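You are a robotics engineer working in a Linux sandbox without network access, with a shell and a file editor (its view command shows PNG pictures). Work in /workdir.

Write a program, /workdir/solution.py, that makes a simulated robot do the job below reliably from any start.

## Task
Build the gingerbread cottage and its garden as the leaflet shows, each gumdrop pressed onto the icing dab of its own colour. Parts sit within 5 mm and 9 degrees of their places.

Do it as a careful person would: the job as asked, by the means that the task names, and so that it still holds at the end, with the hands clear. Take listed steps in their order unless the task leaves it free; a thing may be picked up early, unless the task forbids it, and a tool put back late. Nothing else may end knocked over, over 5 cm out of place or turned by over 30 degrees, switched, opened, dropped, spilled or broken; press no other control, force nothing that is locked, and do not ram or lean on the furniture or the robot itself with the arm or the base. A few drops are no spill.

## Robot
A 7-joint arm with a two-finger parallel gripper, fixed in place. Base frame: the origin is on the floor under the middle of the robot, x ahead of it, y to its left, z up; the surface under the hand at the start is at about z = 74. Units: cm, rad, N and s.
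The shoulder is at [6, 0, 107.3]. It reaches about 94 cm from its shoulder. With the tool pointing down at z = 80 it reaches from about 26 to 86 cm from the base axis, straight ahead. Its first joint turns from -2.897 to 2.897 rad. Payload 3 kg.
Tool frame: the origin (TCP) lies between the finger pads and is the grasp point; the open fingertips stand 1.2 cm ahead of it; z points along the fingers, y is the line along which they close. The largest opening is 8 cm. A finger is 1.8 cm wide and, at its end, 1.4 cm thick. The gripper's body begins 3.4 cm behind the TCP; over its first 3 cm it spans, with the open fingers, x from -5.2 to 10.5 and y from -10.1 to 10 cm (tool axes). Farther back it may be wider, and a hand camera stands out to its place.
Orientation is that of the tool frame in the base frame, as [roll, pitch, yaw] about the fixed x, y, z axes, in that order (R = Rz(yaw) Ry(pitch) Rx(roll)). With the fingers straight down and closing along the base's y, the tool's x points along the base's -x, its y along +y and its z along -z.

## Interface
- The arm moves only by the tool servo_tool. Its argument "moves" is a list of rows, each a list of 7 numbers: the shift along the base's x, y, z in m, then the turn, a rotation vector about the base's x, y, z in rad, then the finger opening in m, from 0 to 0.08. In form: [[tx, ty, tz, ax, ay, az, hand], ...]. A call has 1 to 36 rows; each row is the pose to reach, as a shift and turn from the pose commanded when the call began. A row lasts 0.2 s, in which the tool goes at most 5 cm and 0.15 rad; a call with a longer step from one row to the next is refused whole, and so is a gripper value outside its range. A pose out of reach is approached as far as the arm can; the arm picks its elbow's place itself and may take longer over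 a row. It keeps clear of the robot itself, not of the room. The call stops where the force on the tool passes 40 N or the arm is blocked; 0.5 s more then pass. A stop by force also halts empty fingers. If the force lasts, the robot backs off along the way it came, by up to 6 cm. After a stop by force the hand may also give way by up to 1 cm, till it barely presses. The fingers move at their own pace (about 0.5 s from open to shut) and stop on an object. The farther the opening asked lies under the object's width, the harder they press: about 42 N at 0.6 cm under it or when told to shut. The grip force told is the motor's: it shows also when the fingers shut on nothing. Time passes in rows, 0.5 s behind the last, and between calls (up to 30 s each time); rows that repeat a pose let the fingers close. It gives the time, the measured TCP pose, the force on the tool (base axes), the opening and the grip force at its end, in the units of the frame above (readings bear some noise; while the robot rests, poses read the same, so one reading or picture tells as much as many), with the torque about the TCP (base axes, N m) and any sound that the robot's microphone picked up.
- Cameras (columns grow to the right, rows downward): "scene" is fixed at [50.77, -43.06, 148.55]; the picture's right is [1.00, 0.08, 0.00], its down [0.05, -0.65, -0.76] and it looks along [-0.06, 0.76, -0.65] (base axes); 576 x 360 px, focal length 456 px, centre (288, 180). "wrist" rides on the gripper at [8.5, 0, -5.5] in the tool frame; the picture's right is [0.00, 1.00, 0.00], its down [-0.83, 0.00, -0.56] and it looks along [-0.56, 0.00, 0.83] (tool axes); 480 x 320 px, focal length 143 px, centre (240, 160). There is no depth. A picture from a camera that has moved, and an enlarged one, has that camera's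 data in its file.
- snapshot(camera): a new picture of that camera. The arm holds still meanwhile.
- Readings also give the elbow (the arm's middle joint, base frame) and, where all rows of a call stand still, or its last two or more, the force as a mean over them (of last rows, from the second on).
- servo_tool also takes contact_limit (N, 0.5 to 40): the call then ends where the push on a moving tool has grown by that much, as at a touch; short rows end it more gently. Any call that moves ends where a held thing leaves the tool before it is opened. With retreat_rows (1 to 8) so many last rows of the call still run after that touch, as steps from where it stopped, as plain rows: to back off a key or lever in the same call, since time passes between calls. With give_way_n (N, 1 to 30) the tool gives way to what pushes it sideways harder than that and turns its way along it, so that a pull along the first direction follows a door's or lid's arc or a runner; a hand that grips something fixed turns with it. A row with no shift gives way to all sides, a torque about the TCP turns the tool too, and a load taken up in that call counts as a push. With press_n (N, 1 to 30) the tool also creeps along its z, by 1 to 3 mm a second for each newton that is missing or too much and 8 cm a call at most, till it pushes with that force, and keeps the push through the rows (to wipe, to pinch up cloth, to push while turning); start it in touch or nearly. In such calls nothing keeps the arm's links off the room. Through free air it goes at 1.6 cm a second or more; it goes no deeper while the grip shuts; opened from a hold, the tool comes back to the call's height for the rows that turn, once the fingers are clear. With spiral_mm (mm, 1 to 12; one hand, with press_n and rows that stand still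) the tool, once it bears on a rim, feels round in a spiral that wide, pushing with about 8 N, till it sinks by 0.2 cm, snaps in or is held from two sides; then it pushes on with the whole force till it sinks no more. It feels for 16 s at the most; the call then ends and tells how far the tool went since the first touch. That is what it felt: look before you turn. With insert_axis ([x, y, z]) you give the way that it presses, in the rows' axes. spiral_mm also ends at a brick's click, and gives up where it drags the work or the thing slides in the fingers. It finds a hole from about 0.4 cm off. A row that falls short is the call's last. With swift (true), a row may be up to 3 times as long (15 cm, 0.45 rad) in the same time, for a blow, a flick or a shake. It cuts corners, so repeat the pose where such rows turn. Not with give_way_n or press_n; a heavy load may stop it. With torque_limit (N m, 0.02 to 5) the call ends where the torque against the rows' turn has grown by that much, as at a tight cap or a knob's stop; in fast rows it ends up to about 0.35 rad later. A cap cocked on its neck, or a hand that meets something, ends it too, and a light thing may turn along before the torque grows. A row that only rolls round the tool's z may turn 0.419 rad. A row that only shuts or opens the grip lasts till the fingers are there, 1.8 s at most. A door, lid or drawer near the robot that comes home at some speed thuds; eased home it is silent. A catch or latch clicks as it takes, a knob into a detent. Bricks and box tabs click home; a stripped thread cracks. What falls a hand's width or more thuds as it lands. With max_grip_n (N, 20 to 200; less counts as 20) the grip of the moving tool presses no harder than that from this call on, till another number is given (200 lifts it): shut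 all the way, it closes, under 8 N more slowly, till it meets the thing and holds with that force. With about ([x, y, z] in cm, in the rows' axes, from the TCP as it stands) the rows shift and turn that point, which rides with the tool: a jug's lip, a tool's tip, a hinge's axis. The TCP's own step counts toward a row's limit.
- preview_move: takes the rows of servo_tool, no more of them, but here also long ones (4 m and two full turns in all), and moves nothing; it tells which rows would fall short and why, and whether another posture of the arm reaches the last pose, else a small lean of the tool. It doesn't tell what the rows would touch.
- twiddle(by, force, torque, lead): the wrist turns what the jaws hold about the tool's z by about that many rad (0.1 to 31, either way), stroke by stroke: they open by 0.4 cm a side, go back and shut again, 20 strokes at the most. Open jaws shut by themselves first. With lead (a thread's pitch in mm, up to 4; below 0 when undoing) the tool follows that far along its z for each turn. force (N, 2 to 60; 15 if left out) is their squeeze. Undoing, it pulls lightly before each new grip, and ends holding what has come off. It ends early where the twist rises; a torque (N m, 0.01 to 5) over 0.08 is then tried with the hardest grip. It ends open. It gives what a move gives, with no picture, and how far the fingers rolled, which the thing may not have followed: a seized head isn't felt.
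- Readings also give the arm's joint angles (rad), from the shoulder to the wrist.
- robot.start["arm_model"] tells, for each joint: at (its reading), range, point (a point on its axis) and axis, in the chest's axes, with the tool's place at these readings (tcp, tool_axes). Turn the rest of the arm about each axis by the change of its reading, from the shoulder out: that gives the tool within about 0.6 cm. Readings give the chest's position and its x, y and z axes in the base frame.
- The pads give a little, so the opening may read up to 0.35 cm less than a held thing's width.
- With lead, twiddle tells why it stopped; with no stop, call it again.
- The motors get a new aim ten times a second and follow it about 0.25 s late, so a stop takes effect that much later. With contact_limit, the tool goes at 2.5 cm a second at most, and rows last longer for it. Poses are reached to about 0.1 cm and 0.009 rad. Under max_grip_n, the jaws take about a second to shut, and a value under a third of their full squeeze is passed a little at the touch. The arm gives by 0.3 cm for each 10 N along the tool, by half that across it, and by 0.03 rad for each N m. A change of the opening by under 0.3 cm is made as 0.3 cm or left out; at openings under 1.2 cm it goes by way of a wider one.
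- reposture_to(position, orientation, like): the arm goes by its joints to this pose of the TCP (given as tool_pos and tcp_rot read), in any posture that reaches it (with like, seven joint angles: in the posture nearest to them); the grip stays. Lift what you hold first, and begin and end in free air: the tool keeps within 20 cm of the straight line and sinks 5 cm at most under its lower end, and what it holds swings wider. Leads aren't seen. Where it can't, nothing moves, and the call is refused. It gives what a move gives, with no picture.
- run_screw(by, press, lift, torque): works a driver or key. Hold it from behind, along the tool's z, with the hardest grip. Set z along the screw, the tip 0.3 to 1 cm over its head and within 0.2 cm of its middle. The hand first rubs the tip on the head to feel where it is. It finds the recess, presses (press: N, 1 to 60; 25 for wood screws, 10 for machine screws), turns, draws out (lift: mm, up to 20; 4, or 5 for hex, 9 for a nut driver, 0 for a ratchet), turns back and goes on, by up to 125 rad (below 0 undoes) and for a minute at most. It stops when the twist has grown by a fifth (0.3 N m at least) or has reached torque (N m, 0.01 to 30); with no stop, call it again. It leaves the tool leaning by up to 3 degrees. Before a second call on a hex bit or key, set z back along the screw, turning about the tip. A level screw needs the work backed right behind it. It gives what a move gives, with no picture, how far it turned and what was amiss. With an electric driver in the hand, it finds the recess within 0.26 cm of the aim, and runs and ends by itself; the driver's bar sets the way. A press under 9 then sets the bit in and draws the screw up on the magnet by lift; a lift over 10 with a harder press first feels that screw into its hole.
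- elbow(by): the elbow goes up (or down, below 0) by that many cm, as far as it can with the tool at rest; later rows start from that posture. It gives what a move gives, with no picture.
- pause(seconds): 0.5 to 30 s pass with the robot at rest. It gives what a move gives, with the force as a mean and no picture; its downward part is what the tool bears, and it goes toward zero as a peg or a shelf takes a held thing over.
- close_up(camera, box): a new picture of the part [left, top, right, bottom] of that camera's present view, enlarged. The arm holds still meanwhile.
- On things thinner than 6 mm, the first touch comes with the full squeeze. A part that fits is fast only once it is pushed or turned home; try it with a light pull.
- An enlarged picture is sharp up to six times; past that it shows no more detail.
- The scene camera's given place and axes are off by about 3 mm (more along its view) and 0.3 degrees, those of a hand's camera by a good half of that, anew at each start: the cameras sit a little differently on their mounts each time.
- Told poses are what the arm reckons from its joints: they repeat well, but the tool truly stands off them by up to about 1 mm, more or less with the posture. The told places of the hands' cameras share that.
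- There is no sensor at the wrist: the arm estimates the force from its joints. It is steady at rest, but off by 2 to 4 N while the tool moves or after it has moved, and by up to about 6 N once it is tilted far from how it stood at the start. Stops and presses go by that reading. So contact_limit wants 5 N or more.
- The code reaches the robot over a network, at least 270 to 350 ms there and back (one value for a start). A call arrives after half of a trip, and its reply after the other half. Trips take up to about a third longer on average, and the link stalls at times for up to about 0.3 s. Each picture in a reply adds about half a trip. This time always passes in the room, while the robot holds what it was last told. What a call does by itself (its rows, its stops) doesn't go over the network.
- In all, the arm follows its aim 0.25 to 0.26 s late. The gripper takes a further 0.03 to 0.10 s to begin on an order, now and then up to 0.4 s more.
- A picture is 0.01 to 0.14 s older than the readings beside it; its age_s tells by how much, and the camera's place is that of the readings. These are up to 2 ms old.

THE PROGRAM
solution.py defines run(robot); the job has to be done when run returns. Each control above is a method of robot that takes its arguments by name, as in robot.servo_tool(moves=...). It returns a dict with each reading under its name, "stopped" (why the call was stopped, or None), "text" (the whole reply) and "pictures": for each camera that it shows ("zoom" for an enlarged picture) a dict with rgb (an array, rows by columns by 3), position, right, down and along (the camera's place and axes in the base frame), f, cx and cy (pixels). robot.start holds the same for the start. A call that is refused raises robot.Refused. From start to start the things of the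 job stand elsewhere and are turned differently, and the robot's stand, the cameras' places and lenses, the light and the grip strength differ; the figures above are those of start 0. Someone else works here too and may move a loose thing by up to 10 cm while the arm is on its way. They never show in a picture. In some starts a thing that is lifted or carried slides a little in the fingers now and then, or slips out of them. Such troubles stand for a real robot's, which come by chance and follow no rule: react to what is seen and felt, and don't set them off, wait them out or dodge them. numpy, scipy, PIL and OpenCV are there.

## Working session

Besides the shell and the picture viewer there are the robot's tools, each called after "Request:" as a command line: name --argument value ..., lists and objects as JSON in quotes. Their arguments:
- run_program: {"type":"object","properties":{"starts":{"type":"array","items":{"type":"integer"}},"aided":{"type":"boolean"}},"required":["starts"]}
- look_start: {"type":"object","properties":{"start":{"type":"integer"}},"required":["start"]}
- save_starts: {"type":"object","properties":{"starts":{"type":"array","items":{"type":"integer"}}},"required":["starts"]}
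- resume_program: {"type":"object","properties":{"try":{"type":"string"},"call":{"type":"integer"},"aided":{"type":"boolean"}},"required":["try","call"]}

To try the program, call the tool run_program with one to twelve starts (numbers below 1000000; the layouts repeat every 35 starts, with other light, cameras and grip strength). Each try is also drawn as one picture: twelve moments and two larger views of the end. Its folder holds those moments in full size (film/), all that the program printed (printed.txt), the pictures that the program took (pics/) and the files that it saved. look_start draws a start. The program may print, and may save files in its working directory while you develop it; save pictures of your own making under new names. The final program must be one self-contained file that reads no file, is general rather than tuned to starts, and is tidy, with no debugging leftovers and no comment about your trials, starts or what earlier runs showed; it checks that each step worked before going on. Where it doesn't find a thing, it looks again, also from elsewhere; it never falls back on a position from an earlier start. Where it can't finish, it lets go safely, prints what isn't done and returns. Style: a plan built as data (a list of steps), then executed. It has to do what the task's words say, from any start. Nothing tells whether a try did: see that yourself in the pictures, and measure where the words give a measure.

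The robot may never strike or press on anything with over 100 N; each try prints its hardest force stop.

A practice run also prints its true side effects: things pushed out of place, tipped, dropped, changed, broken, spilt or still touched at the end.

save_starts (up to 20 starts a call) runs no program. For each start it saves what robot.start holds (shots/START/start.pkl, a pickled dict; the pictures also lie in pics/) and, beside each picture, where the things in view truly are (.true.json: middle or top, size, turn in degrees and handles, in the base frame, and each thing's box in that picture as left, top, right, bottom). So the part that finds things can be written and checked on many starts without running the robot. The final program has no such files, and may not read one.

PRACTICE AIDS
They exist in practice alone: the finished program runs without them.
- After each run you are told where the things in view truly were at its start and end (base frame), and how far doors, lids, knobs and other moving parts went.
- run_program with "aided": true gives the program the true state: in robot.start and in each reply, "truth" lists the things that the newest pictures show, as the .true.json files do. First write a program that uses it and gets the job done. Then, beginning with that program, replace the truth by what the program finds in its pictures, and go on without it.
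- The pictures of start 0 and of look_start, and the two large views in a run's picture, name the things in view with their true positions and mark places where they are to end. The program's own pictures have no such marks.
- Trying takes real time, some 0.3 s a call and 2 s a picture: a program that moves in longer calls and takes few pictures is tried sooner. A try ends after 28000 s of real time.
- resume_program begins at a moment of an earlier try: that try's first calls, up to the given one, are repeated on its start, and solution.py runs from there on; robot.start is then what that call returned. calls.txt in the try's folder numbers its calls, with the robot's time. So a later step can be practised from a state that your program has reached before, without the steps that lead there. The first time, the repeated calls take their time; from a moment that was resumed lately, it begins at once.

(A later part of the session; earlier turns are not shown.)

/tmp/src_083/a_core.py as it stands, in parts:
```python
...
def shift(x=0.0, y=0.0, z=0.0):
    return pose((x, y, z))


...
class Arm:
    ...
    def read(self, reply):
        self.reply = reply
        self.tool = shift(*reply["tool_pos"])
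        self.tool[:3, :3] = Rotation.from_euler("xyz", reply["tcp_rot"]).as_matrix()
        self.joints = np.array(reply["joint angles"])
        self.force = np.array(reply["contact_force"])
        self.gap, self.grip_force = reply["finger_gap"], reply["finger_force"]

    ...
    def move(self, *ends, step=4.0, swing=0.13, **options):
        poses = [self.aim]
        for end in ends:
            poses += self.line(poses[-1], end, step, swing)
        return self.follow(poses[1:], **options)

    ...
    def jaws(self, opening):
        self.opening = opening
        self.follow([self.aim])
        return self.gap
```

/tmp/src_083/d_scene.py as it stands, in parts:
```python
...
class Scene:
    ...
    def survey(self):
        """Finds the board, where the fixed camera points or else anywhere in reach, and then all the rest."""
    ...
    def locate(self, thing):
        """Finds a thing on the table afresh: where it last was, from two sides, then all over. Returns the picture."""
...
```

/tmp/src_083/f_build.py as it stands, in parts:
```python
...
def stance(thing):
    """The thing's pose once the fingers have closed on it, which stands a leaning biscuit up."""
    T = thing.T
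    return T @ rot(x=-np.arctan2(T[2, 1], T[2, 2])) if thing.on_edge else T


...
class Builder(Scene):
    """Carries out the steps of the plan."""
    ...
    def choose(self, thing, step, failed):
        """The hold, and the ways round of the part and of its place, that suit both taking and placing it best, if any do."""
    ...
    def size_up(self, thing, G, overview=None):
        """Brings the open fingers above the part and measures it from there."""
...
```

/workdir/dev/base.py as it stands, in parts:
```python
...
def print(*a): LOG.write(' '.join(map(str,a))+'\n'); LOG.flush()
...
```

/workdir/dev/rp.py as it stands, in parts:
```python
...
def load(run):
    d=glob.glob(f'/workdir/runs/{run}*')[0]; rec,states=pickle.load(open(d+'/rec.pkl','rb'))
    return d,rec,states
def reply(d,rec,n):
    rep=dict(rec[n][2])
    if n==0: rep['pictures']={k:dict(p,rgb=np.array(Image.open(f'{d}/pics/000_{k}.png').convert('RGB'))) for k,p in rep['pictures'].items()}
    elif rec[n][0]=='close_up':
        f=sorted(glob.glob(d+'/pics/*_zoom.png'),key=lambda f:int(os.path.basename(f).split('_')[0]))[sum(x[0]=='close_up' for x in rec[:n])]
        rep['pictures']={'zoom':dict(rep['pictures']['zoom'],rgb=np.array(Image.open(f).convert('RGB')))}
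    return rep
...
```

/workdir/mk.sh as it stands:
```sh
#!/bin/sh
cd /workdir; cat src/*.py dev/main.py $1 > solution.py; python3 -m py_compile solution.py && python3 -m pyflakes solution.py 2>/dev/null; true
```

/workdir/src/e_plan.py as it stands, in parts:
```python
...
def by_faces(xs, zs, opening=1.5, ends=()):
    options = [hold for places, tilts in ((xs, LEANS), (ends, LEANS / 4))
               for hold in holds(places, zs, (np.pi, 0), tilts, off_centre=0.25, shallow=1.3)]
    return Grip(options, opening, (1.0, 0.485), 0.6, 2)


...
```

```bash
cd /workdir; grep -B12 -A3 -n 'SOUND' runs/077_start146/log.txt | cut -c1-200 | head -40; sed -n 100,113p runs/077_start146/calls.txt | cut -c1-200; python3 - <<'E'
import pickle,numpy as np
rec,_=pickle.load(open('/workdir/runs/077_start146/rec.pkl','rb'))
for n in (108,109,110,111):
    print(n,rec[n][0],{k:(np.round(v,4).tolist() if k=='moves' else v) for k,v in rec[n][1].items()}); print(rec[n][2]['text'][:900]); print()
E
```

```text
65-96 site [0.023 0.012 -0.001 -0.0] 0.889 [0.026 -0.022 -0.001 -0.0] 0.833
66-96 sight True 0.0 0.978 [0.01 0.0 -0.051] [-0.011 0.001 -0.007 0.0]
67-96 entry [-0.02 -0.102 -0.044] 0.15
68-97 stage None 0.011 -0.5 [-0.037 0.081 -0.012]
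69-101 refit board 0.583 [-0.008 0.0 -0.005] [0.0 -0.0 -0.001]
70-101 examine 0.995 [0.039 0.185 0.066] [0.013 0.0 -0.003]
71-101 inspect 0.144 0.013
72-101 === STEP doorway gable clock 206.8
73-103 spot big rack 0.824 [0.0 0.0 0.001]
74-103 refit big rack 0.828 [0.016 0.037 0.0] [0.0 0.0 0.005]
75-103 choose doorway gable 0.0 [0.0 -0.0 9.0] -0.0 1.0
76-107 refit doorway gable 1.0 [-0.002 0.028 0.002] [-0.002 0.001 0.004]
77:111 SOUND heard: crash
78-111 gripped 0.65 23.9
79-112 off [-0.019 0.008 0.056] [0.001 0.001 0.003]
80-115 refit board 1.0 [0.088 0.064 0.007] [0.0 -0.0 -0.001]
100 206.8 s servo_tool
101 207.1 s close_up
102 212.3 s servo_tool
103 212.7 s close_up
104 214.4 s servo_tool
105 215.7 s servo_tool
106 220.3 s servo_tool
107 220.7 s close_up
108 222.2 s servo_tool
109 224.1 s servo_tool
110 225.3 s servo_tool
111 226.4 s servo_tool
112 226.8 s close_up
113 228.6 s servo_tool
108 servo_tool {'moves': [[-0.0003, -0.0005, -0.0045, 0.001, 0.0004, 0.0054, 0.015], [-0.0003, -0.0005, -0.0145, 0.001, 0.0004, 0.0054, 0.015]]}
clock: 222.2
tool_pos: [75.13, 33.06, 85.88]
tcp_rot: [-3.14, 0.002, 3.121]
contact_force: [-0.9, 1.1, -0.6]
ft_torque: [0.09, -0.08, 0.11]
finger_gap: 1.5
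finger_force: 0.0
joint angles: [0.356, 0.958, 0.141, 1.147, -0.136, 1.044, 0.527]
elbow: [34.19, 11.71, 118.8]
joints allow a turn about the tool's z of: [1.745, -4.363]
chest position: [-0.01, 0.01, 107.29]
chest axes: [[1.0, 0.0, 0.0], [0.0, 1.0, 0.0], [0.0, 0.0, 1.0]]

109 servo_tool {'moves': [[0.0, 0.0, -0.005, 0.0, 0.0, 0.0, 0.015], [0.0, 0.0, -0.01, 0.0, 0.0, 0.0, 0.015], [0.0, 0.0, -0.015, 0.0, 0.0, 0.0, 0.015], [0.0, 0.0, -0.02, 0.0, 0.0, 0.0, 0.015], [0.0, 0.0002, -0.02, 0.0, 0.0, 0.0, 0.015]], 'contact_limit': 8}
clock: 224.1
tool_pos: [75.13, 33.04, 83.86]
tcp_rot: [-3.14, 0.002, 3.121]
contact_force: [-2.0, 1.5, -0.5]
ft_torque: [0.07, -0.18, 0.13]
finger_gap: 1.5
finger_force: 0.1
joint angles: [0.358, 0.99, 0.138, 1.143, -0.138, 1.016, 0.529]
elbow: [34.6, 11.9, 117.79]
joints allow a turn about the tool's z of: [1.745, -4.363]
chest position: [-0.01, 0.01, 107.29]
chest axes: [[1.0, 0.0, 0.0], [0.0, 1.0, 0.0], [0.0, 0.0, 1.0]]

110 servo_tool {'moves': [[0.0, 0.0, 0.0, 0.0, 0.0, 0.0, 0.01]]}
clock: 225.3
tool_pos: [75.17, 33.13, 83.85]
tcp_rot: [-3.14, 0.002, 3.121]
contact_force: [-1.9, 1.9, -0.5]
mean force: [-1.83, 1.68, -0.46]
ft_torque: [-0.01, -0.18, 0.14]
finger_gap: 0.99
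finger_force: 0.0
joint angles: [0.36, 0.993, 0.138, 1.138, -0.138, 1.019, 0.529]
elbow: [34.6, 11.91, 117.7]
joints allow a turn about the tool's z of: [1.745, -4.363]
chest position: [-0.01, 0.01, 107.29]
chest axes: [[1.0, 0.0, 0.0], [0.0, 1.0, 0.0], [0.0, 0.0, 1.0]]

111 servo_tool {'moves': [[0.0, 0.0, 0.0, 0.0, 0.0, 0.0, 0.0046]]}
clock: 226.4
tool_pos: [75.18, 33.13, 83.86]
tcp_rot: [-3.14, 0.002, 3.121]
contact_force: [-1.9, 1.9, -0.3]
mean force: [-1.76, 1.83, -0.41]
ft_torque: [0.0, -0.16, 0.13]
finger_gap: 0.65
finger_force: 23.9
joint angles: [0.36, 0.993, 0.138, 1.138, -0.138, 1.019, 0.529]
elbow: [34.6, 11.91, 117.7]
joints allow a turn about the tool's z of: [1.745, -4.363]
chest position: [-0.01, 0.01, 107.29]
chest axes: [[1.0, 0.0, 0.0], [0.0, 1.0, 0.0], [0.0, 0.0, 1.0]]
heard: crash
```

```bash
cd /workdir; sed -i 's/(1.0, 0.485)/(1.0, 0.46)/' src/e_plan.py; cat > solution.py <<'E'
import os
def run(robot):
    p='/workdir/dev/var.txt'
    try: v=int(open(p).read())
    except Exception as e: v=0; print('noread',e)
    try: open(p,'w').write(str(v+1))
    except Exception as e: print('nowrite',e)
    t=[robot.start['clock']]
    def rep(tag,a):
        print(f"{tag}:{a['finger_gap']}/{a['finger_force']}/{a['clock']-t[0]:.1f}{'X' if 'crash' in a['text'] else ''}",end=' '); t[0]=a['clock']
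    def j(o,n=1,dz=0,**k): rep(o,robot.servo_tool(moves=[[0,0,dz,0,0,0,o/100]]*n,**k))
    print('V',v,end=' ')
    if v==0: rep('pause',robot.pause(seconds=3)); j(.46)
    if v==1: j(.46,dz=.0002)
    if v==2: j(.47)
    if v==3: j(1.5); j(1.0); j(.46)
    if v==4: j(.46,max_grip_n=20)
    if v==5: j(1.0); j(.46)
E
echo 0 > dev/var.txt
```

```text
(no output)
```

Request:
resume_program --try "077_start146" --call 110 --aided true

```text
start 146: the program ran to its end; ended at 231 s after 2 calls; force stops 0; side effects: gb gable0 broken; bit~0/0 is still touched; picture: runs/085_start146/film.png
truly, at the start (base frame, cm): iced cake board middle [70.0, 0.0, 75.1], turned -90.0 degrees; gingerbread side wall middle [74.9, 25.5, 78.2], turned -2.0 degrees; doorway gable middle [75.1, 33.1, 79.7], turned -2.0 degrees; gingerbread roof panel middle [57.9, 25.5, 75.0], turned -130.0 degrees; gingerbread fence middle [77.9, -20.6, 76.9], turned -3.0 degrees; gingerbread side wall middle [74.8, 21.7, 78.2], turned -2.0 degrees; window gable middle [75.0, 29.3, 79.7], turned -2.0 degrees; gingerbread roof panel middle [61.5, 51.3, 75.0], turned 39.0 degrees; gingerbread fence middle [77.7, -24.2, 76.9], turned -3.0 degrees; forked tree half middle [77.2, -35.0, 78.8], turned -3.0 degrees; pointed tree half middle [77.4, -31.4, 79.1], turned -3.0 degrees; red gingerbread door middle [77.6, -27.8, 77.3], turned -3.0 degrees; wafer roll middle [58.7, -18.9, 74.7], turned 99.0 degrees; red gumdrop middle [62.9, -30.2, 75.5], turned -71.0 degrees; yellow gumdrop middle [61.5, -39.4, 75.5], turned -123.0 degrees; green gumdrop middle [69.7, -24.8, 75.5], turned -116.0 degrees
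truly, at the end (base frame, cm): iced cake board middle [70.0, 0.0, 75.1], turned -90.0 degrees; gingerbread side wall middle [73.5, 0.3, 78.4], turned 0.0 degrees; doorway gable middle [-1015.0, -1430.0, -5995.1], turned -2.0 degrees; gingerbread roof panel middle [57.9, 25.5, 75.0], turned -130.0 degrees; gingerbread fence middle [77.9, -20.6, 76.9], turned -3.0 degrees; gingerbread side wall middle [73.5, 8.7, 78.4], turned 0.0 degrees; window gable middle [78.3, 4.5, 80.9], turned 90.0 degrees; gingerbread roof panel middle [61.5, 51.3, 75.0], turned 39.0 degrees; gingerbread fence middle [77.7, -24.2, 76.9], turned -3.0 degrees; forked tree half middle [77.2, -35.0, 78.8], turned -3.0 degrees; pointed tree half middle [77.4, -31.4, 79.1], turned -3.0 degrees; red gingerbread door middle [77.6, -27.8, 77.3], turned -3.0 degrees; wafer roll middle [58.7, -18.9, 74.7], turned 99.0 degrees; red gumdrop middle [62.9, -30.2, 75.5], turned -71.0 degrees; yellow gumdrop middle [61.5, -39.4, 75.5], turned -123.0 degrees; green gumdrop middle [69.7, -24.8, 75.5], turned -116.0 degrees
V 0 pause:0.99/0.1/3.9 0.46:0.65/24.3/1.5X
```

```bash
cd /workdir; cat dev/var.txt; cat >> solution.py <<'E'
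    if v==6: j(1.0,dz=.03); j(.46)
E
```

```text
1
```

Request:
resume_program --try "077_start146" --call 110 --aided true

```text
start 146: the program ran to its end; ended at 227 s after 1 calls; force stops 0; side effects: gb gable0 broken; bit~0/0 is still touched; picture: runs/086_start146/film.png
truly, at the start (base frame, cm): iced cake board middle [70.0, 0.0, 75.1], turned -90.0 degrees; gingerbread side wall middle [74.9, 25.5, 78.2], turned -2.0 degrees; doorway gable middle [75.1, 33.1, 79.7], turned -2.0 degrees; gingerbread roof panel middle [57.9, 25.5, 75.0], turned -130.0 degrees; gingerbread fence middle [77.9, -20.6, 76.9], turned -3.0 degrees; gingerbread side wall middle [74.8, 21.7, 78.2], turned -2.0 degrees; window gable middle [75.0, 29.3, 79.7], turned -2.0 degrees; gingerbread roof panel middle [61.5, 51.3, 75.0], turned 39.0 degrees; gingerbread fence middle [77.7, -24.2, 76.9], turned -3.0 degrees; forked tree half middle [77.2, -35.0, 78.8], turned -3.0 degrees; pointed tree half middle [77.4, -31.4, 79.1], turned -3.0 degrees; red gingerbread door middle [77.6, -27.8, 77.3], turned -3.0 degrees; wafer roll middle [58.7, -18.9, 74.7], turned 99.0 degrees; red gumdrop middle [62.9, -30.2, 75.5], turned -71.0 degrees; yellow gumdrop middle [61.5, -39.4, 75.5], turned -123.0 degrees; green gumdrop middle [69.7, -24.8, 75.5], turned -116.0 degrees
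truly, at the end (base frame, cm): iced cake board middle [70.0, 0.0, 75.1], turned -90.0 degrees; gingerbread side wall middle [73.5, 0.3, 78.4], turned 0.0 degrees; doorway gable middle [-1015.0, -1430.0, -5995.1], turned -2.0 degrees; gingerbread roof panel middle [57.9, 25.5, 75.0], turned -130.0 degrees; gingerbread fence middle [77.9, -20.6, 76.9], turned -3.0 degrees; gingerbread side wall middle [73.5, 8.7, 78.4], turned 0.0 degrees; window gable middle [78.3, 4.5, 80.9], turned 90.0 degrees; gingerbread roof panel middle [61.5, 51.3, 75.0], turned 39.0 degrees; gingerbread fence middle [77.7, -24.2, 76.9], turned -3.0 degrees; forked tree half middle [77.2, -35.0, 78.8], turned -3.0 degrees; pointed tree half middle [77.4, -31.4, 79.1], turned -3.0 degrees; red gingerbread door middle [77.6, -27.8, 77.3], turned -3.0 degrees; wafer roll middle [58.7, -18.9, 74.7], turned 99.0 degrees; red gumdrop middle [62.9, -30.2, 75.5], turned -71.0 degrees; yellow gumdrop middle [61.5, -39.4, 75.5], turned -123.0 degrees; green gumdrop middle [69.7, -24.8, 75.5], turned -116.0 degrees
V 1 0.46:0.65/24.6/1.1X
```

Request:
resume_program --try "077_start146" --call 110 --aided true

```text
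start 146: the program ran to its end; ended at 227 s after 1 calls; force stops 0; side effects: gb gable0 broken; bit~0/0 is still touched; picture: runs/087_start146/film.png
truly, at the start (base frame, cm): iced cake board middle [70.0, 0.0, 75.1], turned -90.0 degrees; gingerbread side wall middle [74.9, 25.5, 78.2], turned -2.0 degrees; doorway gable middle [75.1, 33.1, 79.7], turned -2.0 degrees; gingerbread roof panel middle [57.9, 25.5, 75.0], turned -130.0 degrees; gingerbread fence middle [77.9, -20.6, 76.9], turned -3.0 degrees; gingerbread side wall middle [74.8, 21.7, 78.2], turned -2.0 degrees; window gable middle [75.0, 29.3, 79.7], turned -2.0 degrees; gingerbread roof panel middle [61.5, 51.3, 75.0], turned 39.0 degrees; gingerbread fence middle [77.7, -24.2, 76.9], turned -3.0 degrees; forked tree half middle [77.2, -35.0, 78.8], turned -3.0 degrees; pointed tree half middle [77.4, -31.4, 79.1], turned -3.0 degrees; red gingerbread door middle [77.6, -27.8, 77.3], turned -3.0 degrees; wafer roll middle [58.7, -18.9, 74.7], turned 99.0 degrees; red gumdrop middle [62.9, -30.2, 75.5], turned -71.0 degrees; yellow gumdrop middle [61.5, -39.4, 75.5], turned -123.0 degrees; green gumdrop middle [69.7, -24.8, 75.5], turned -116.0 degrees
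truly, at the end (base frame, cm): iced cake board middle [70.0, 0.0, 75.1], turned -90.0 degrees; gingerbread side wall middle [73.5, 0.3, 78.4], turned 0.0 degrees; doorway gable middle [-1015.0, -1430.0, -5995.1], turned -2.0 degrees; gingerbread roof panel middle [57.9, 25.5, 75.0], turned -130.0 degrees; gingerbread fence middle [77.9, -20.6, 76.9], turned -3.0 degrees; gingerbread side wall middle [73.5, 8.7, 78.4], turned 0.0 degrees; window gable middle [78.3, 4.5, 80.9], turned 90.0 degrees; gingerbread roof panel middle [61.5, 51.3, 75.0], turned 39.0 degrees; gingerbread fence middle [77.7, -24.2, 76.9], turned -3.0 degrees; forked tree half middle [77.2, -35.0, 78.8], turned -3.0 degrees; pointed tree half middle [77.4, -31.4, 79.1], turned -3.0 degrees; red gingerbread door middle [77.6, -27.8, 77.3], turned -3.0 degrees; wafer roll middle [58.7, -18.9, 74.7], turned 99.0 degrees; red gumdrop middle [62.9, -30.2, 75.5], turned -71.0 degrees; yellow gumdrop middle [61.5, -39.4, 75.5], turned -123.0 degrees; green gumdrop middle [69.7, -24.8, 75.5], turned -116.0 degrees
V 2 0.47:0.65/23.8/1.1X
```

Request:
resume_program --try "077_start146" --call 110 --aided true

```text
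start 146: the program ran to its end; ended at 229 s after 3 calls; force stops 0; side effects: gb gable0 broken; bit~0/0 is still touched; picture: runs/088_start146/film.png
truly, at the start (base frame, cm): iced cake board middle [70.0, 0.0, 75.1], turned -90.0 degrees; gingerbread side wall middle [74.9, 25.5, 78.2], turned -2.0 degrees; doorway gable middle [75.1, 33.1, 79.7], turned -2.0 degrees; gingerbread roof panel middle [57.9, 25.5, 75.0], turned -130.0 degrees; gingerbread fence middle [77.9, -20.6, 76.9], turned -3.0 degrees; gingerbread side wall middle [74.8, 21.7, 78.2], turned -2.0 degrees; window gable middle [75.0, 29.3, 79.7], turned -2.0 degrees; gingerbread roof panel middle [61.5, 51.3, 75.0], turned 39.0 degrees; gingerbread fence middle [77.7, -24.2, 76.9], turned -3.0 degrees; forked tree half middle [77.2, -35.0, 78.8], turned -3.0 degrees; pointed tree half middle [77.4, -31.4, 79.1], turned -3.0 degrees; red gingerbread door middle [77.6, -27.8, 77.3], turned -3.0 degrees; wafer roll middle [58.7, -18.9, 74.7], turned 99.0 degrees; red gumdrop middle [62.9, -30.2, 75.5], turned -71.0 degrees; yellow gumdrop middle [61.5, -39.4, 75.5], turned -123.0 degrees; green gumdrop middle [69.7, -24.8, 75.5], turned -116.0 degrees
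truly, at the end (base frame, cm): iced cake board middle [70.0, 0.0, 75.1], turned -90.0 degrees; gingerbread side wall middle [73.5, 0.3, 78.4], turned 0.0 degrees; doorway gable middle [-1015.0, -1430.0, -5995.1], turned -2.0 degrees; gingerbread roof panel middle [57.9, 25.5, 75.0], turned -130.0 degrees; gingerbread fence middle [77.9, -20.6, 76.9], turned -3.0 degrees; gingerbread side wall middle [73.5, 8.7, 78.4], turned 0.0 degrees; window gable middle [78.3, 4.5, 80.9], turned 90.0 degrees; gingerbread roof panel middle [61.5, 51.3, 75.0], turned 39.0 degrees; gingerbread fence middle [77.7, -24.2, 76.9], turned -3.0 degrees; forked tree half middle [77.2, -35.0, 78.8], turned -3.0 degrees; pointed tree half middle [77.4, -31.4, 79.1], turned -3.0 degrees; red gingerbread door middle [77.6, -27.8, 77.3], turned -3.0 degrees; wafer roll middle [58.7, -18.9, 74.7], turned 99.0 degrees; red gumdrop middle [62.9, -30.2, 75.5], turned -71.0 degrees; yellow gumdrop middle [61.5, -39.4, 75.5], turned -123.0 degrees; green gumdrop middle [69.7, -24.8, 75.5], turned -116.0 degrees
V 3 1.5:1.5/0.1/1.1 1.0:0.99/0.1/1.3 0.46:0.65/24.3/1.3X
```

```bash
cd /workdir; cat > dev/g8.py <<'E'
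import glob,re,numpy as np,pickle
from scipy.spatial.transform import Rotation as R
rows=[]
for d in sorted(glob.glob('/workdir/runs/0[4-9]*')):
    try: L=open(d+'/log.txt').read().split('\n')
    except Exception: continue
    part=None; crash=False; fitl=None
    for l in L:
        w=l.split()
        if len(w)<2: continue
        if w[1]=='===': part=' '.join(w[3:w.index('clock')])
        if w[1]=='choose': crash=False; ch=l
        if w[1]=='refit': fitl=l
        if 'crash' in l: crash=True
        if w[1]=='gripped': g=(float(w[2]),float(w[3])); gc=crash
        if w[1]=='off':
            v=[float(x) for x in re.findall(r'-?\d+\.\d+(?:e-?\d+)?',l)]
            f=[float(x) for x in re.findall(r'-?\d+\.\d+(?:e-?\d+)?',fitl)]
            rows.append((d[-12:],w[0],part,gc,g,v,f))
for r in rows:
    if r[3]: print(r)
V=np.array([r[5] for r in rows]); print(len(V)); print(np.percentile(V,[5,25,50,75,95],axis=0).round(3))
E
python3 dev/g8.py; grep -B8 -A2 SOUND runs/068_start135/log.txt | head -14 | cut -c1-200
```

```text
('077_start146', '112', 'doorway gable', True, (0.65, 23.9), [-0.019, 0.008, 0.056, 0.001, 0.001, 0.003], [1.0, -0.002, 0.028, 0.002, -0.002, 0.001, 0.004])
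109
[[-0.063 -0.055 -0.048 -0.005 -0.005 -0.005]
 [-0.025 -0.023 -0.018 -0.002 -0.002 -0.002]
 [ 0.001  0.004  0.009  0.     0.     0.   ]
 [ 0.032  0.029  0.038  0.002  0.002  0.002]
 [ 0.067  0.062  0.066  0.004  0.005  0.004]]
17 survey yellow gumdrop 0.763 [60.435 -2.841 74.0]
17 survey green gumdrop 0.723 [60.364 21.665 74.0]
17 survey purple gumdrop 0.799 [68.035 8.959 74.0]
17 === STEP wall clock 35.7
19 spot big rack 0.731 [0.0 0.0 0.0]
19 refit big rack 0.848 [-0.098 -0.034 -0.002] [-0.0 -0.0 0.015]
19 choose wall 0.886 [0.169 -0.0 6.598] -0.565 0.825
24 refit wall 0.96 [-0.119 -0.016 0.003] [-0.003 -0.001 -0.001]
28 SOUND heard: crash
28 gripped 0.41 0.0
30 trouble the fingers missed the wall
```

```bash
cd /workdir; cat > solution.py <<'E'
import numpy as np
def run(robot):
    t=[robot.start['clock']]; X=[False]
    def rep(tag,a,show):
        X[0]|='crash' in a['text']
        if show or X[0]: print(f"{tag}:{a['finger_gap']}/{a['finger_force']}/{a['clock']-t[0]:.1f}{'X' if X[0] else ''}",end=' ')
        t[0]=a['clock']
    def j(o,d=(0,0,0,0,0,0),show=False,tag='',**k): rep(tag,robot.servo_tool(moves=[[d[0]/100,d[1]/100,d[2]/100,*d[3:],o/100]],**k),show)
    P=[(0,.12,0,0,0,0),(0,-.12,0,0,0,0),(0,0,0,0,0,.04),(0,0,0,.04,0,0),(0,0,-.3,0,0,0),(0,.06,0,0,0,0),(0,-.06,0,0,0,0)]+[(0,0,0,0,0,0)]*6
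    for p in P:
        j(1.5); j(1.5,p); j(1.0); j(.46,show=True,tag=str([x for x in p if x]))
        if X[0]: return
        j(1.5); j(1.5,-np.array(p))
E
```

```text
(no output)
```

Request:
resume_program --try "077_start146" --call 110 --aided true

```text
start 146: the program ran to its end; ended at 279 s after 46 calls; force stops 0; side effects: gb gable0 broken; bit~0/0 is still touched; picture: runs/089_start146/film.png
truly, at the start (base frame, cm): iced cake board middle [70.0, 0.0, 75.1], turned -90.0 degrees; gingerbread side wall middle [74.9, 25.5, 78.2], turned -2.0 degrees; doorway gable middle [75.1, 33.1, 79.7], turned -2.0 degrees; gingerbread roof panel middle [57.9, 25.5, 75.0], turned -130.0 degrees; gingerbread fence middle [77.9, -20.6, 76.9], turned -3.0 degrees; gingerbread side wall middle [74.8, 21.7, 78.2], turned -2.0 degrees; window gable middle [75.0, 29.3, 79.7], turned -2.0 degrees; gingerbread roof panel middle [61.5, 51.3, 75.0], turned 39.0 degrees; gingerbread fence middle [77.7, -24.2, 76.9], turned -3.0 degrees; forked tree half middle [77.2, -35.0, 78.8], turned -3.0 degrees; pointed tree half middle [77.4, -31.4, 79.1], turned -3.0 degrees; red gingerbread door middle [77.6, -27.8, 77.3], turned -3.0 degrees; wafer roll middle [58.7, -18.9, 74.7], turned 99.0 degrees; red gumdrop middle [62.9, -30.2, 75.5], turned -71.0 degrees; yellow gumdrop middle [61.5, -39.4, 75.5], turned -123.0 degrees; green gumdrop middle [69.7, -24.8, 75.5], turned -116.0 degrees
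truly, at the end (base frame, cm): iced cake board middle [70.0, 0.0, 75.1], turned -90.0 degrees; gingerbread side wall middle [73.5, 0.3, 78.4], turned 0.0 degrees; doorway gable middle [-1015.0, -1430.0, -5995.1], turned -1.0 degrees; gingerbread roof panel middle [57.9, 25.5, 75.0], turned -130.0 degrees; gingerbread fence middle [77.9, -20.6, 76.9], turned -3.0 degrees; gingerbread side wall middle [73.5, 8.7, 78.4], turned 0.0 degrees; window gable middle [78.3, 4.5, 80.9], turned 90.0 degrees; gingerbread roof panel middle [61.5, 51.3, 75.0], turned 39.0 degrees; gingerbread fence middle [77.7, -24.2, 76.9], turned -3.0 degrees; forked tree half middle [77.2, -35.0, 78.8], turned -3.0 degrees; pointed tree half middle [77.4, -31.4, 79.1], turned -3.0 degrees; red gingerbread door middle [77.6, -27.8, 77.3], turned -3.0 degrees; wafer roll middle [58.7, -18.9, 74.7], turned 99.0 degrees; red gumdrop middle [62.9, -30.2, 75.5], turned -71.0 degrees; yellow gumdrop middle [61.5, -39.4, 75.5], turned -123.0 degrees; green gumdrop middle [69.7, -24.8, 75.5], turned -116.0 degrees
[0.12]:0.61/4.9/1.1 [-0.12]:0.61/4.7/1.1 [0.04]:0.61/5.0/1.2 [0.04]:0.61/5.6/1.1 [-0.3]:0.61/5.5/1.3 [0.06]:0.61/4.5/1.4 [-0.06]:0.61/5.3/1.3 []:0.75/20.4/1.1X
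```

```bash
cd /workdir; cat > dev/x_scan.py <<'E'
import numpy as np
def run(robot):
    t=[robot.start['clock']]; X=[False]; p0=np.array(robot.start['tool_pos']); r0=np.array(robot.start['tcp_rot'])
    def rep(tag,a,show):
        X[0]|='crash' in a['text']
        if show or X[0]: print(f"{tag}",*np.round((np.array(a['tool_pos'])-p0)*100).astype(int),f"{a['finger_gap']}/{a['finger_force']:.0f}{'X' if X[0] else ''}",end=' |')
        t[0]=a['clock']
    def j(o,d=(0,0,0,0,0,0),show=False,tag='',**k): rep(tag,robot.servo_tool(moves=[[d[0]/100,d[1]/100,d[2]/100,*d[3:],o/100]],**k),show)
    now=np.zeros(6)
    for tag in P.split():
        p=np.zeros(6)
        for w in tag.split(','): p['xyzabc'.index(w[0])]=float(w[1:])
        j(1.5); j(1.5,p-now); now=p; j(1.0); j(.46,show=True,tag=tag+':')
        if X[0]: return
E
(cat dev/x_scan.py; echo "P='z-.3 z-.3 z.2 z.2 x.3 x.3 x-.3 x-.3 z-.1 z-.1 z.1 z.1 x.1 x-.1 z0 z0 z0 z0'") > solution.py
```

```text
(no output)
```

Request:
resume_program --try "077_start146" --call 110 --aided true

```text
start 146: the program ran to its end; ended at 230 s after 4 calls; force stops 0; side effects: gb gable0 broken; bit~0/0 is still touched; picture: runs/090_start146/film.png
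truly, at the start (base frame, cm): iced cake board middle [70.0, 0.0, 75.1], turned -90.0 degrees; gingerbread side wall middle [74.9, 25.5, 78.2], turned -2.0 degrees; doorway gable middle [75.1, 33.1, 79.7], turned -2.0 degrees; gingerbread roof panel middle [57.9, 25.5, 75.0], turned -130.0 degrees; gingerbread fence middle [77.9, -20.6, 76.9], turned -3.0 degrees; gingerbread side wall middle [74.8, 21.7, 78.2], turned -2.0 degrees; window gable middle [75.0, 29.3, 79.7], turned -2.0 degrees; gingerbread roof panel middle [61.5, 51.3, 75.0], turned 39.0 degrees; gingerbread fence middle [77.7, -24.2, 76.9], turned -3.0 degrees; forked tree half middle [77.2, -35.0, 78.8], turned -3.0 degrees; pointed tree half middle [77.4, -31.4, 79.1], turned -3.0 degrees; red gingerbread door middle [77.6, -27.8, 77.3], turned -3.0 degrees; wafer roll middle [58.7, -18.9, 74.7], turned 99.0 degrees; red gumdrop middle [62.9, -30.2, 75.5], turned -71.0 degrees; yellow gumdrop middle [61.5, -39.4, 75.5], turned -123.0 degrees; green gumdrop middle [69.7, -24.8, 75.5], turned -116.0 degrees
truly, at the end (base frame, cm): iced cake board middle [70.0, 0.0, 75.1], turned -90.0 degrees; gingerbread side wall middle [73.5, 0.3, 78.4], turned 0.0 degrees; doorway gable middle [-1015.0, -1430.0, -5995.1], turned -2.0 degrees; gingerbread roof panel middle [57.9, 25.5, 75.0], turned -130.0 degrees; gingerbread fence middle [77.9, -20.6, 76.9], turned -3.0 degrees; gingerbread side wall middle [73.5, 8.7, 78.4], turned 0.0 degrees; window gable middle [78.3, 4.5, 80.9], turned 90.0 degrees; gingerbread roof panel middle [61.5, 51.3, 75.0], turned 39.0 degrees; gingerbread fence middle [77.7, -24.2, 76.9], turned -3.0 degrees; forked tree half middle [77.2, -35.0, 78.8], turned -3.0 degrees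; pointed tree half middle [77.4, -31.4, 79.1], turned -3.0 degrees; red gingerbread door middle [77.6, -27.8, 77.3], turned -3.0 degrees; wafer roll middle [58.7, -18.9, 74.7], turned 99.0 degrees; red gumdrop middle [62.9, -30.2, 75.5], turned -71.0 degrees; yellow gumdrop middle [61.5, -39.4, 75.5], turned -123.0 degrees; green gumdrop middle [69.7, -24.8, 75.5], turned -116.0 degrees
z-.3: 1 -2 -30 0.65/24X |
```

```bash
cd /workdir; python3 - <<'E'
import glob
for d in sorted(glob.glob('/workdir/runs/0[3-9]*')):
    try: L=open(d+'/log.txt').read().split('\n')
    except Exception: continue
    part=None
    for i,l in enumerate(L):
        w=l.split()
        if len(w)<2: continue
        if w[1]=='===': part=' '.join(w[3:w.index('clock')])
        if 'crash' in l and part and 'gripped' in L[i+1]: print(d[-12:],w[0],part,L[i+1])
E
for d in runs/047* runs/049* runs/051_start115; do echo $d; cut -c1-260 $d/printed.txt; done | head -70
```

```text
042_start119 135 window gable 135 gripped 0.4 0.0
045_start123 107 doorway gable 107 gripped 0.65 24.0
050_start159 298 fence 298 gripped 0.57 19.4
068_start135 28 wall 28 gripped 0.41 0.0
077_start146 111 doorway gable 111 gripped 0.65 23.9
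083_start150 91 window gable 91 gripped 0.41 0.1
083_start152 60 wall 60 gripped 0.39 0.2
083_start153 27 wall 27 gripped 0.39 0.1
083_start155 27 wall 27 gripped 0.4 0.1
083_start158 129 door 129 gripped 0.73 19.9
runs/047_start115
doorway gable BROKE (4, (1.8, 0.46), 0.62, 23.2) 8.3 9.5 8.7 9.0 23.2
window gable BROKE (0, (1.5, 0.46), 0.39, 0.0) 0.0
runs/047_start119
doorway gable BROKE (0, (1.5, 0.46), 0.61, 37.8) 37.8
window gable BROKE (4, (1.8, 0.46), 0.4, 0.0) 7.8 7.3 8.0 8.5 0.0
runs/047_start123
doorway gable ok None 5.1 5.4 5.3 5.2 5.2 5.1 5.0 5.3 5.3
window gable ok None 5.3 5.3 5.3 5.4 5.3 5.2 5.4 5.1 5.2
runs/047_start127
doorway gable ok None 9.2 8.7 9.0 8.9 8.9 8.9 9.3 8.9 9.1
window gable ok None 8.8 9.0 9.2 9.0 9.2 9.0 8.8 8.9 9.2
runs/049_start115
doorway gable BROKE (34, (1.5, 1.2, 0.46), 0.74, 38.1) 8.8 14.6
window gable BROKE (0, (1.5, 1.0, 0.46), 0.39, 0.0) 0.0
runs/049_start119
doorway gable BROKE (42, (1.5, 0.46), 0.61, 38.4) 7.7 7.8 14.0
window gable BROKE (3, (1.5, 1.0, 0.46), 0.45, 0.1) 6.0
runs/051_start115
forked tree closeA ok 0.48 8/-0.1 8/0.0 9/0.1 9/-0.8 9/-0.2 9/0.5 9/0.4 8/0.3
pointed tree not seen
fence closeA BROKE 0.24 8/-0.5 10/-0.0 10/-0.0 6/0.2 10/-0.3 10/-0.7 10/-1.3 38/0.1
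fence closeC BROKE 0.00 24/-0.1 24/-0.1
wall closeA ok 0.48 9/0.2 9/-0.0 9/-0.1 9/0.4 9/-2.0 8/0.4 9/-1.5 9/0.9
wall closeC BROKE 0.00 3/0.2 3/0.2
```

```bash
cd /workdir; (cat dev/x_scan.py; echo "P='c.03 c0 '*0+'c.03 c-.03 c.03 c.03 c.03 c-.02 c-.02 c-.02 c.02 c.02 c.01 c.01 c-.01 c-.01 c0 c0 c0 c0 c0 c0'") > solution.py
```

```text
(no output)
```

Request:
resume_program --try "077_start146" --call 110 --aided true

```text
start 146: the program ran to its end; ended at 322 s after 80 calls; force stops 0; side effects: gb gable0 is still touched; picture: runs/091_start146/film.png
truly, at the start (base frame, cm): iced cake board middle [70.0, 0.0, 75.1], turned -90.0 degrees; gingerbread side wall middle [74.9, 25.5, 78.2], turned -2.0 degrees; doorway gable middle [75.1, 33.1, 79.7], turned -2.0 degrees; gingerbread roof panel middle [57.9, 25.5, 75.0], turned -130.0 degrees; gingerbread fence middle [77.9, -20.6, 76.9], turned -3.0 degrees; gingerbread side wall middle [74.8, 21.7, 78.2], turned -2.0 degrees; window gable middle [75.0, 29.3, 79.7], turned -2.0 degrees; gingerbread roof panel middle [61.5, 51.3, 75.0], turned 39.0 degrees; gingerbread fence middle [77.7, -24.2, 76.9], turned -3.0 degrees; forked tree half middle [77.2, -35.0, 78.8], turned -3.0 degrees; pointed tree half middle [77.4, -31.4, 79.1], turned -3.0 degrees; red gingerbread door middle [77.6, -27.8, 77.3], turned -3.0 degrees; wafer roll middle [58.7, -18.9, 74.7], turned 99.0 degrees; red gumdrop middle [62.9, -30.2, 75.5], turned -71.0 degrees; yellow gumdrop middle [61.5, -39.4, 75.5], turned -123.0 degrees; green gumdrop middle [69.7, -24.8, 75.5], turned -116.0 degrees
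truly, at the end (base frame, cm): iced cake board middle [70.0, 0.0, 75.1], turned -90.0 degrees; gingerbread side wall middle [73.5, 0.3, 78.4], turned 0.0 degrees; doorway gable middle [75.2, 33.1, 79.7], turned -1.0 degrees; gingerbread roof panel middle [57.9, 25.5, 75.0], turned -130.0 degrees; gingerbread fence middle [77.9, -20.6, 76.9], turned -3.0 degrees; gingerbread side wall middle [73.5, 8.7, 78.4], turned 0.0 degrees; window gable middle [78.3, 4.5, 80.9], turned 90.0 degrees; gingerbread roof panel middle [61.5, 51.3, 75.0], turned 39.0 degrees; gingerbread fence middle [77.7, -24.2, 76.9], turned -3.0 degrees; forked tree half middle [77.2, -35.0, 78.8], turned -3.0 degrees; pointed tree half middle [77.4, -31.4, 79.1], turned -3.0 degrees; red gingerbread door middle [77.6, -27.8, 77.3], turned -3.0 degrees; wafer roll middle [58.7, -18.9, 74.7], turned 99.0 degrees; red gumdrop middle [62.9, -30.2, 75.5], turned -71.0 degrees; yellow gumdrop middle [61.5, -39.4, 75.5], turned -123.0 degrees; green gumdrop middle [69.7, -24.8, 75.5], turned -116.0 degrees
c.03: 0 -1 1 0.61/5 |c-.03: 1 -2 -2 0.61/5 |c.03: -1 -2 -2 0.61/5 |c.03: -1 -3 -1 0.61/5 |c.03: -1 -3 -1 0.61/5 |c-.02: 0 -1 2 0.61/5 |c-.02: 0 -1 2 0.61/5 |c-.02: 1 -2 2 0.61/5 |c.02: 0 -1 2 0.61/4 |c.02: 1 -1 2 0.61/5 |c.01: 2 -2 -5 0.61/5 |c.01: 2 -2 -5 0.61/5 |c-.01: 2 -2 -4 0.61/5 |c-.01: 2 -2 -4 0.61/5 |c0: 2 -3 -4 0.61/5 |c0: 2 -3 -4 0.61/4 |c0: 2 -3 -4 0.61/5 |c0: 2 -3 -4 0.61/5 |c0: 2 -3 -4 0.61/5 |c0: 2 -3 -4 0.61/5 |
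```

Request:
resume_program --try "068_start135" --call 27 --aided true

```text
start 135: the program ran to its end; ended at 165 s after 80 calls; force stops 0; side effects: gb wall1 is still touched; picture: runs/092_start135/film.png
truly, at the start (base frame, cm): iced cake board middle [49.8, 37.0, 75.1], turned -43.0 degrees; gingerbread side wall middle [34.1, 58.1, 78.2], turned 55.0 degrees; doorway gable middle [27.8, 62.4, 79.7], turned 55.0 degrees; gingerbread roof panel middle [19.0, 40.9, 75.0], turned 47.0 degrees; gingerbread fence middle [73.9, 27.3, 76.9], turned 22.0 degrees; gingerbread side wall middle [37.2, 55.9, 78.2], turned 55.0 degrees; window gable middle [30.9, 60.2, 79.7], turned 55.0 degrees; gingerbread roof panel middle [8.4, 54.9, 75.0], turned 110.0 degrees; gingerbread fence middle [75.3, 24.0, 76.9], turned 22.0 degrees; forked tree half middle [79.3, 14.0, 78.8], turned 22.0 degrees; pointed tree half middle [78.0, 17.3, 79.1], turned 22.0 degrees; red gingerbread door middle [76.6, 20.7, 77.3], turned 22.0 degrees; wafer roll middle [41.6, 16.1, 74.7], turned -6.0 degrees; red gumdrop middle [81.0, 4.3, 75.0], turned -13.0 degrees; yellow gumdrop middle [60.4, -2.7, 75.0], turned 173.0 degrees; green gumdrop middle [60.3, 21.7, 75.0], turned -101.0 degrees
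truly, at the end (base frame, cm): iced cake board middle [49.8, 37.0, 75.1], turned -43.0 degrees; gingerbread side wall middle [34.1, 58.0, 78.2], turned 55.0 degrees; doorway gable middle [27.9, 62.4, 79.7], turned 55.0 degrees; gingerbread roof panel middle [19.0, 40.9, 75.0], turned 47.0 degrees; gingerbread fence middle [73.9, 27.3, 76.9], turned 22.0 degrees; gingerbread side wall middle [37.2, 55.8, 78.3], turned 55.0 degrees; window gable middle [31.0, 60.2, 79.7], turned 55.0 degrees; gingerbread roof panel middle [8.4, 54.9, 75.0], turned 110.0 degrees; gingerbread fence middle [75.3, 24.0, 76.9], turned 22.0 degrees; forked tree half middle [79.3, 14.0, 78.8], turned 22.0 degrees; pointed tree half middle [78.0, 17.3, 79.1], turned 22.0 degrees; red gingerbread door middle [76.6, 20.7, 77.3], turned 22.0 degrees; wafer roll middle [41.6, 16.1, 74.7], turned -6.0 degrees; red gumdrop middle [81.0, 4.3, 75.0], turned -13.0 degrees; yellow gumdrop middle [60.4, -2.7, 75.0], turned 173.0 degrees; green gumdrop middle [60.3, 21.7, 75.0], turned -101.0 degrees
c.03: 4 6 0 0.6/6 |c-.03: 2 6 -2 0.62/5 |c.03: 5 7 0 0.6/5 |c.03: 5 7 0 0.6/4 |c.03: 5 7 0 0.6/5 |c-.02: 6 7 0 0.6/5 |c-.02: 6 7 0 0.6/6 |c-.02: 6 7 0 0.6/6 |c.02: 5 8 0 0.6/5 |c.02: 5 8 0 0.6/5 |c.01: 4 2 -8 0.6/5 |c.01: 4 2 -8 0.6/5 |c-.01: 5 1 -8 0.6/5 |c-.01: 5 1 -8 0.6/5 |c0: 5 2 -8 0.6/6 |c0: 5 2 -8 0.6/5 |c0: 6 1 -8 0.6/6 |c0: 6 2 -9 0.6/6 |c0: 6 2 -8 0.6/6 |c0: 6 2 -9 0.6/6 |
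```

```bash
cd /workdir; cat > dev/x_stat.py <<'E'

ARMS={'A':(0,0,(1.0,.46)),'B':(.03,0,(1.0,.46)),'C':(.03,0,(.46,))}
CYCLES=90
def _run(robot):
    b=Builder(robot); arm=b.arm; b.survey(); rng=np.random.default_rng(int(abs(arm.joints[0])*1e4))
    out=open('stat.txt','w')
    for step in PLAN[:4][::-1]:
        thing=next(t for t in b.things if t.name==step.part and t.step is None); thing.step=step
        try:
            ov=b.locate(thing.carrier); G,turn,goal=b.choose(thing,step,[]); thing.T=thing.T@turn; b.size_up(thing,G,ov)
        except Exception as e: out.write(f'skip {step.part} {e}\n'); continue
        tool=stance(thing)@G; P=stance(thing); arm.heard=''
        arm.move(shift(z=3)@tool,shift(z=2)@tool,step=1.5)
        if arm.move(tool,step=.6,contact_limit=8): arm.move(shift(z=4)@tool); continue
        for n in range(CYCLES):
            a=list(ARMS)[rng.integers(len(ARMS))]; yaw,dy,seq=ARMS[a]; s=rng.choice([-1,1])
            nat=shift(*rng.normal(0,[.04,.02,.04]))@tool@rot(*rng.normal(0,.001,3))
            T=shift(*P[:3,1]*dy*s)@shift(*nat[:3,3])@rot(z=yaw*s)@shift(*-nat[:3,3])@nat
            arm.move(T,T)
            for o in seq:
                g0=arm.gap; t0=arm.reply['clock']; arm.jaws(o)
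            X='crash' in arm.heard
            out.write(f"{step.part.split()[0]} {n} {a} {g0} {arm.gap} {arm.grip_force} {arm.reply['clock']-t0:.1f} {int(X)}\n"); out.flush()
            if X: break
            if yaw or dy: arm.move(nat,nat)
            arm.jaws(1.5)
            if 'crash' in arm.heard: out.write(f'after {a}\n'); break
        arm.jaws(1.5); arm.move(shift(z=4)@tool,step=1.2)
E
cat > dev/st.py <<'E'
import sys,glob,collections,numpy as np
S=collections.defaultdict(list)
for r in sys.argv[1:]:
  for d in sorted(glob.glob(f'/workdir/runs/{r}*')):
    for l in open(d+'/stat.txt'):
        w=l.split()
        if len(w)!=8 or w[0]=='skip': print(d[-12:],l.strip()); continue
        S[w[2],w[0]].append([float(x) for x in w[3:]])
        if w[-1]=='1': print(d[-12:],l.strip())
for k,v in sorted(S.items()):
    v=np.array(v); print(k,len(v),'crash',int(v[:,4].sum()),'dt>1.55',int((v[:,3]>1.55).sum()),'gap',v[:,1].min(),v[:,1].max(),'F<2',int((v[:,2]<2).sum()))
E
./mk.sh dev/x_stat.py
```

```text
(no output)
```

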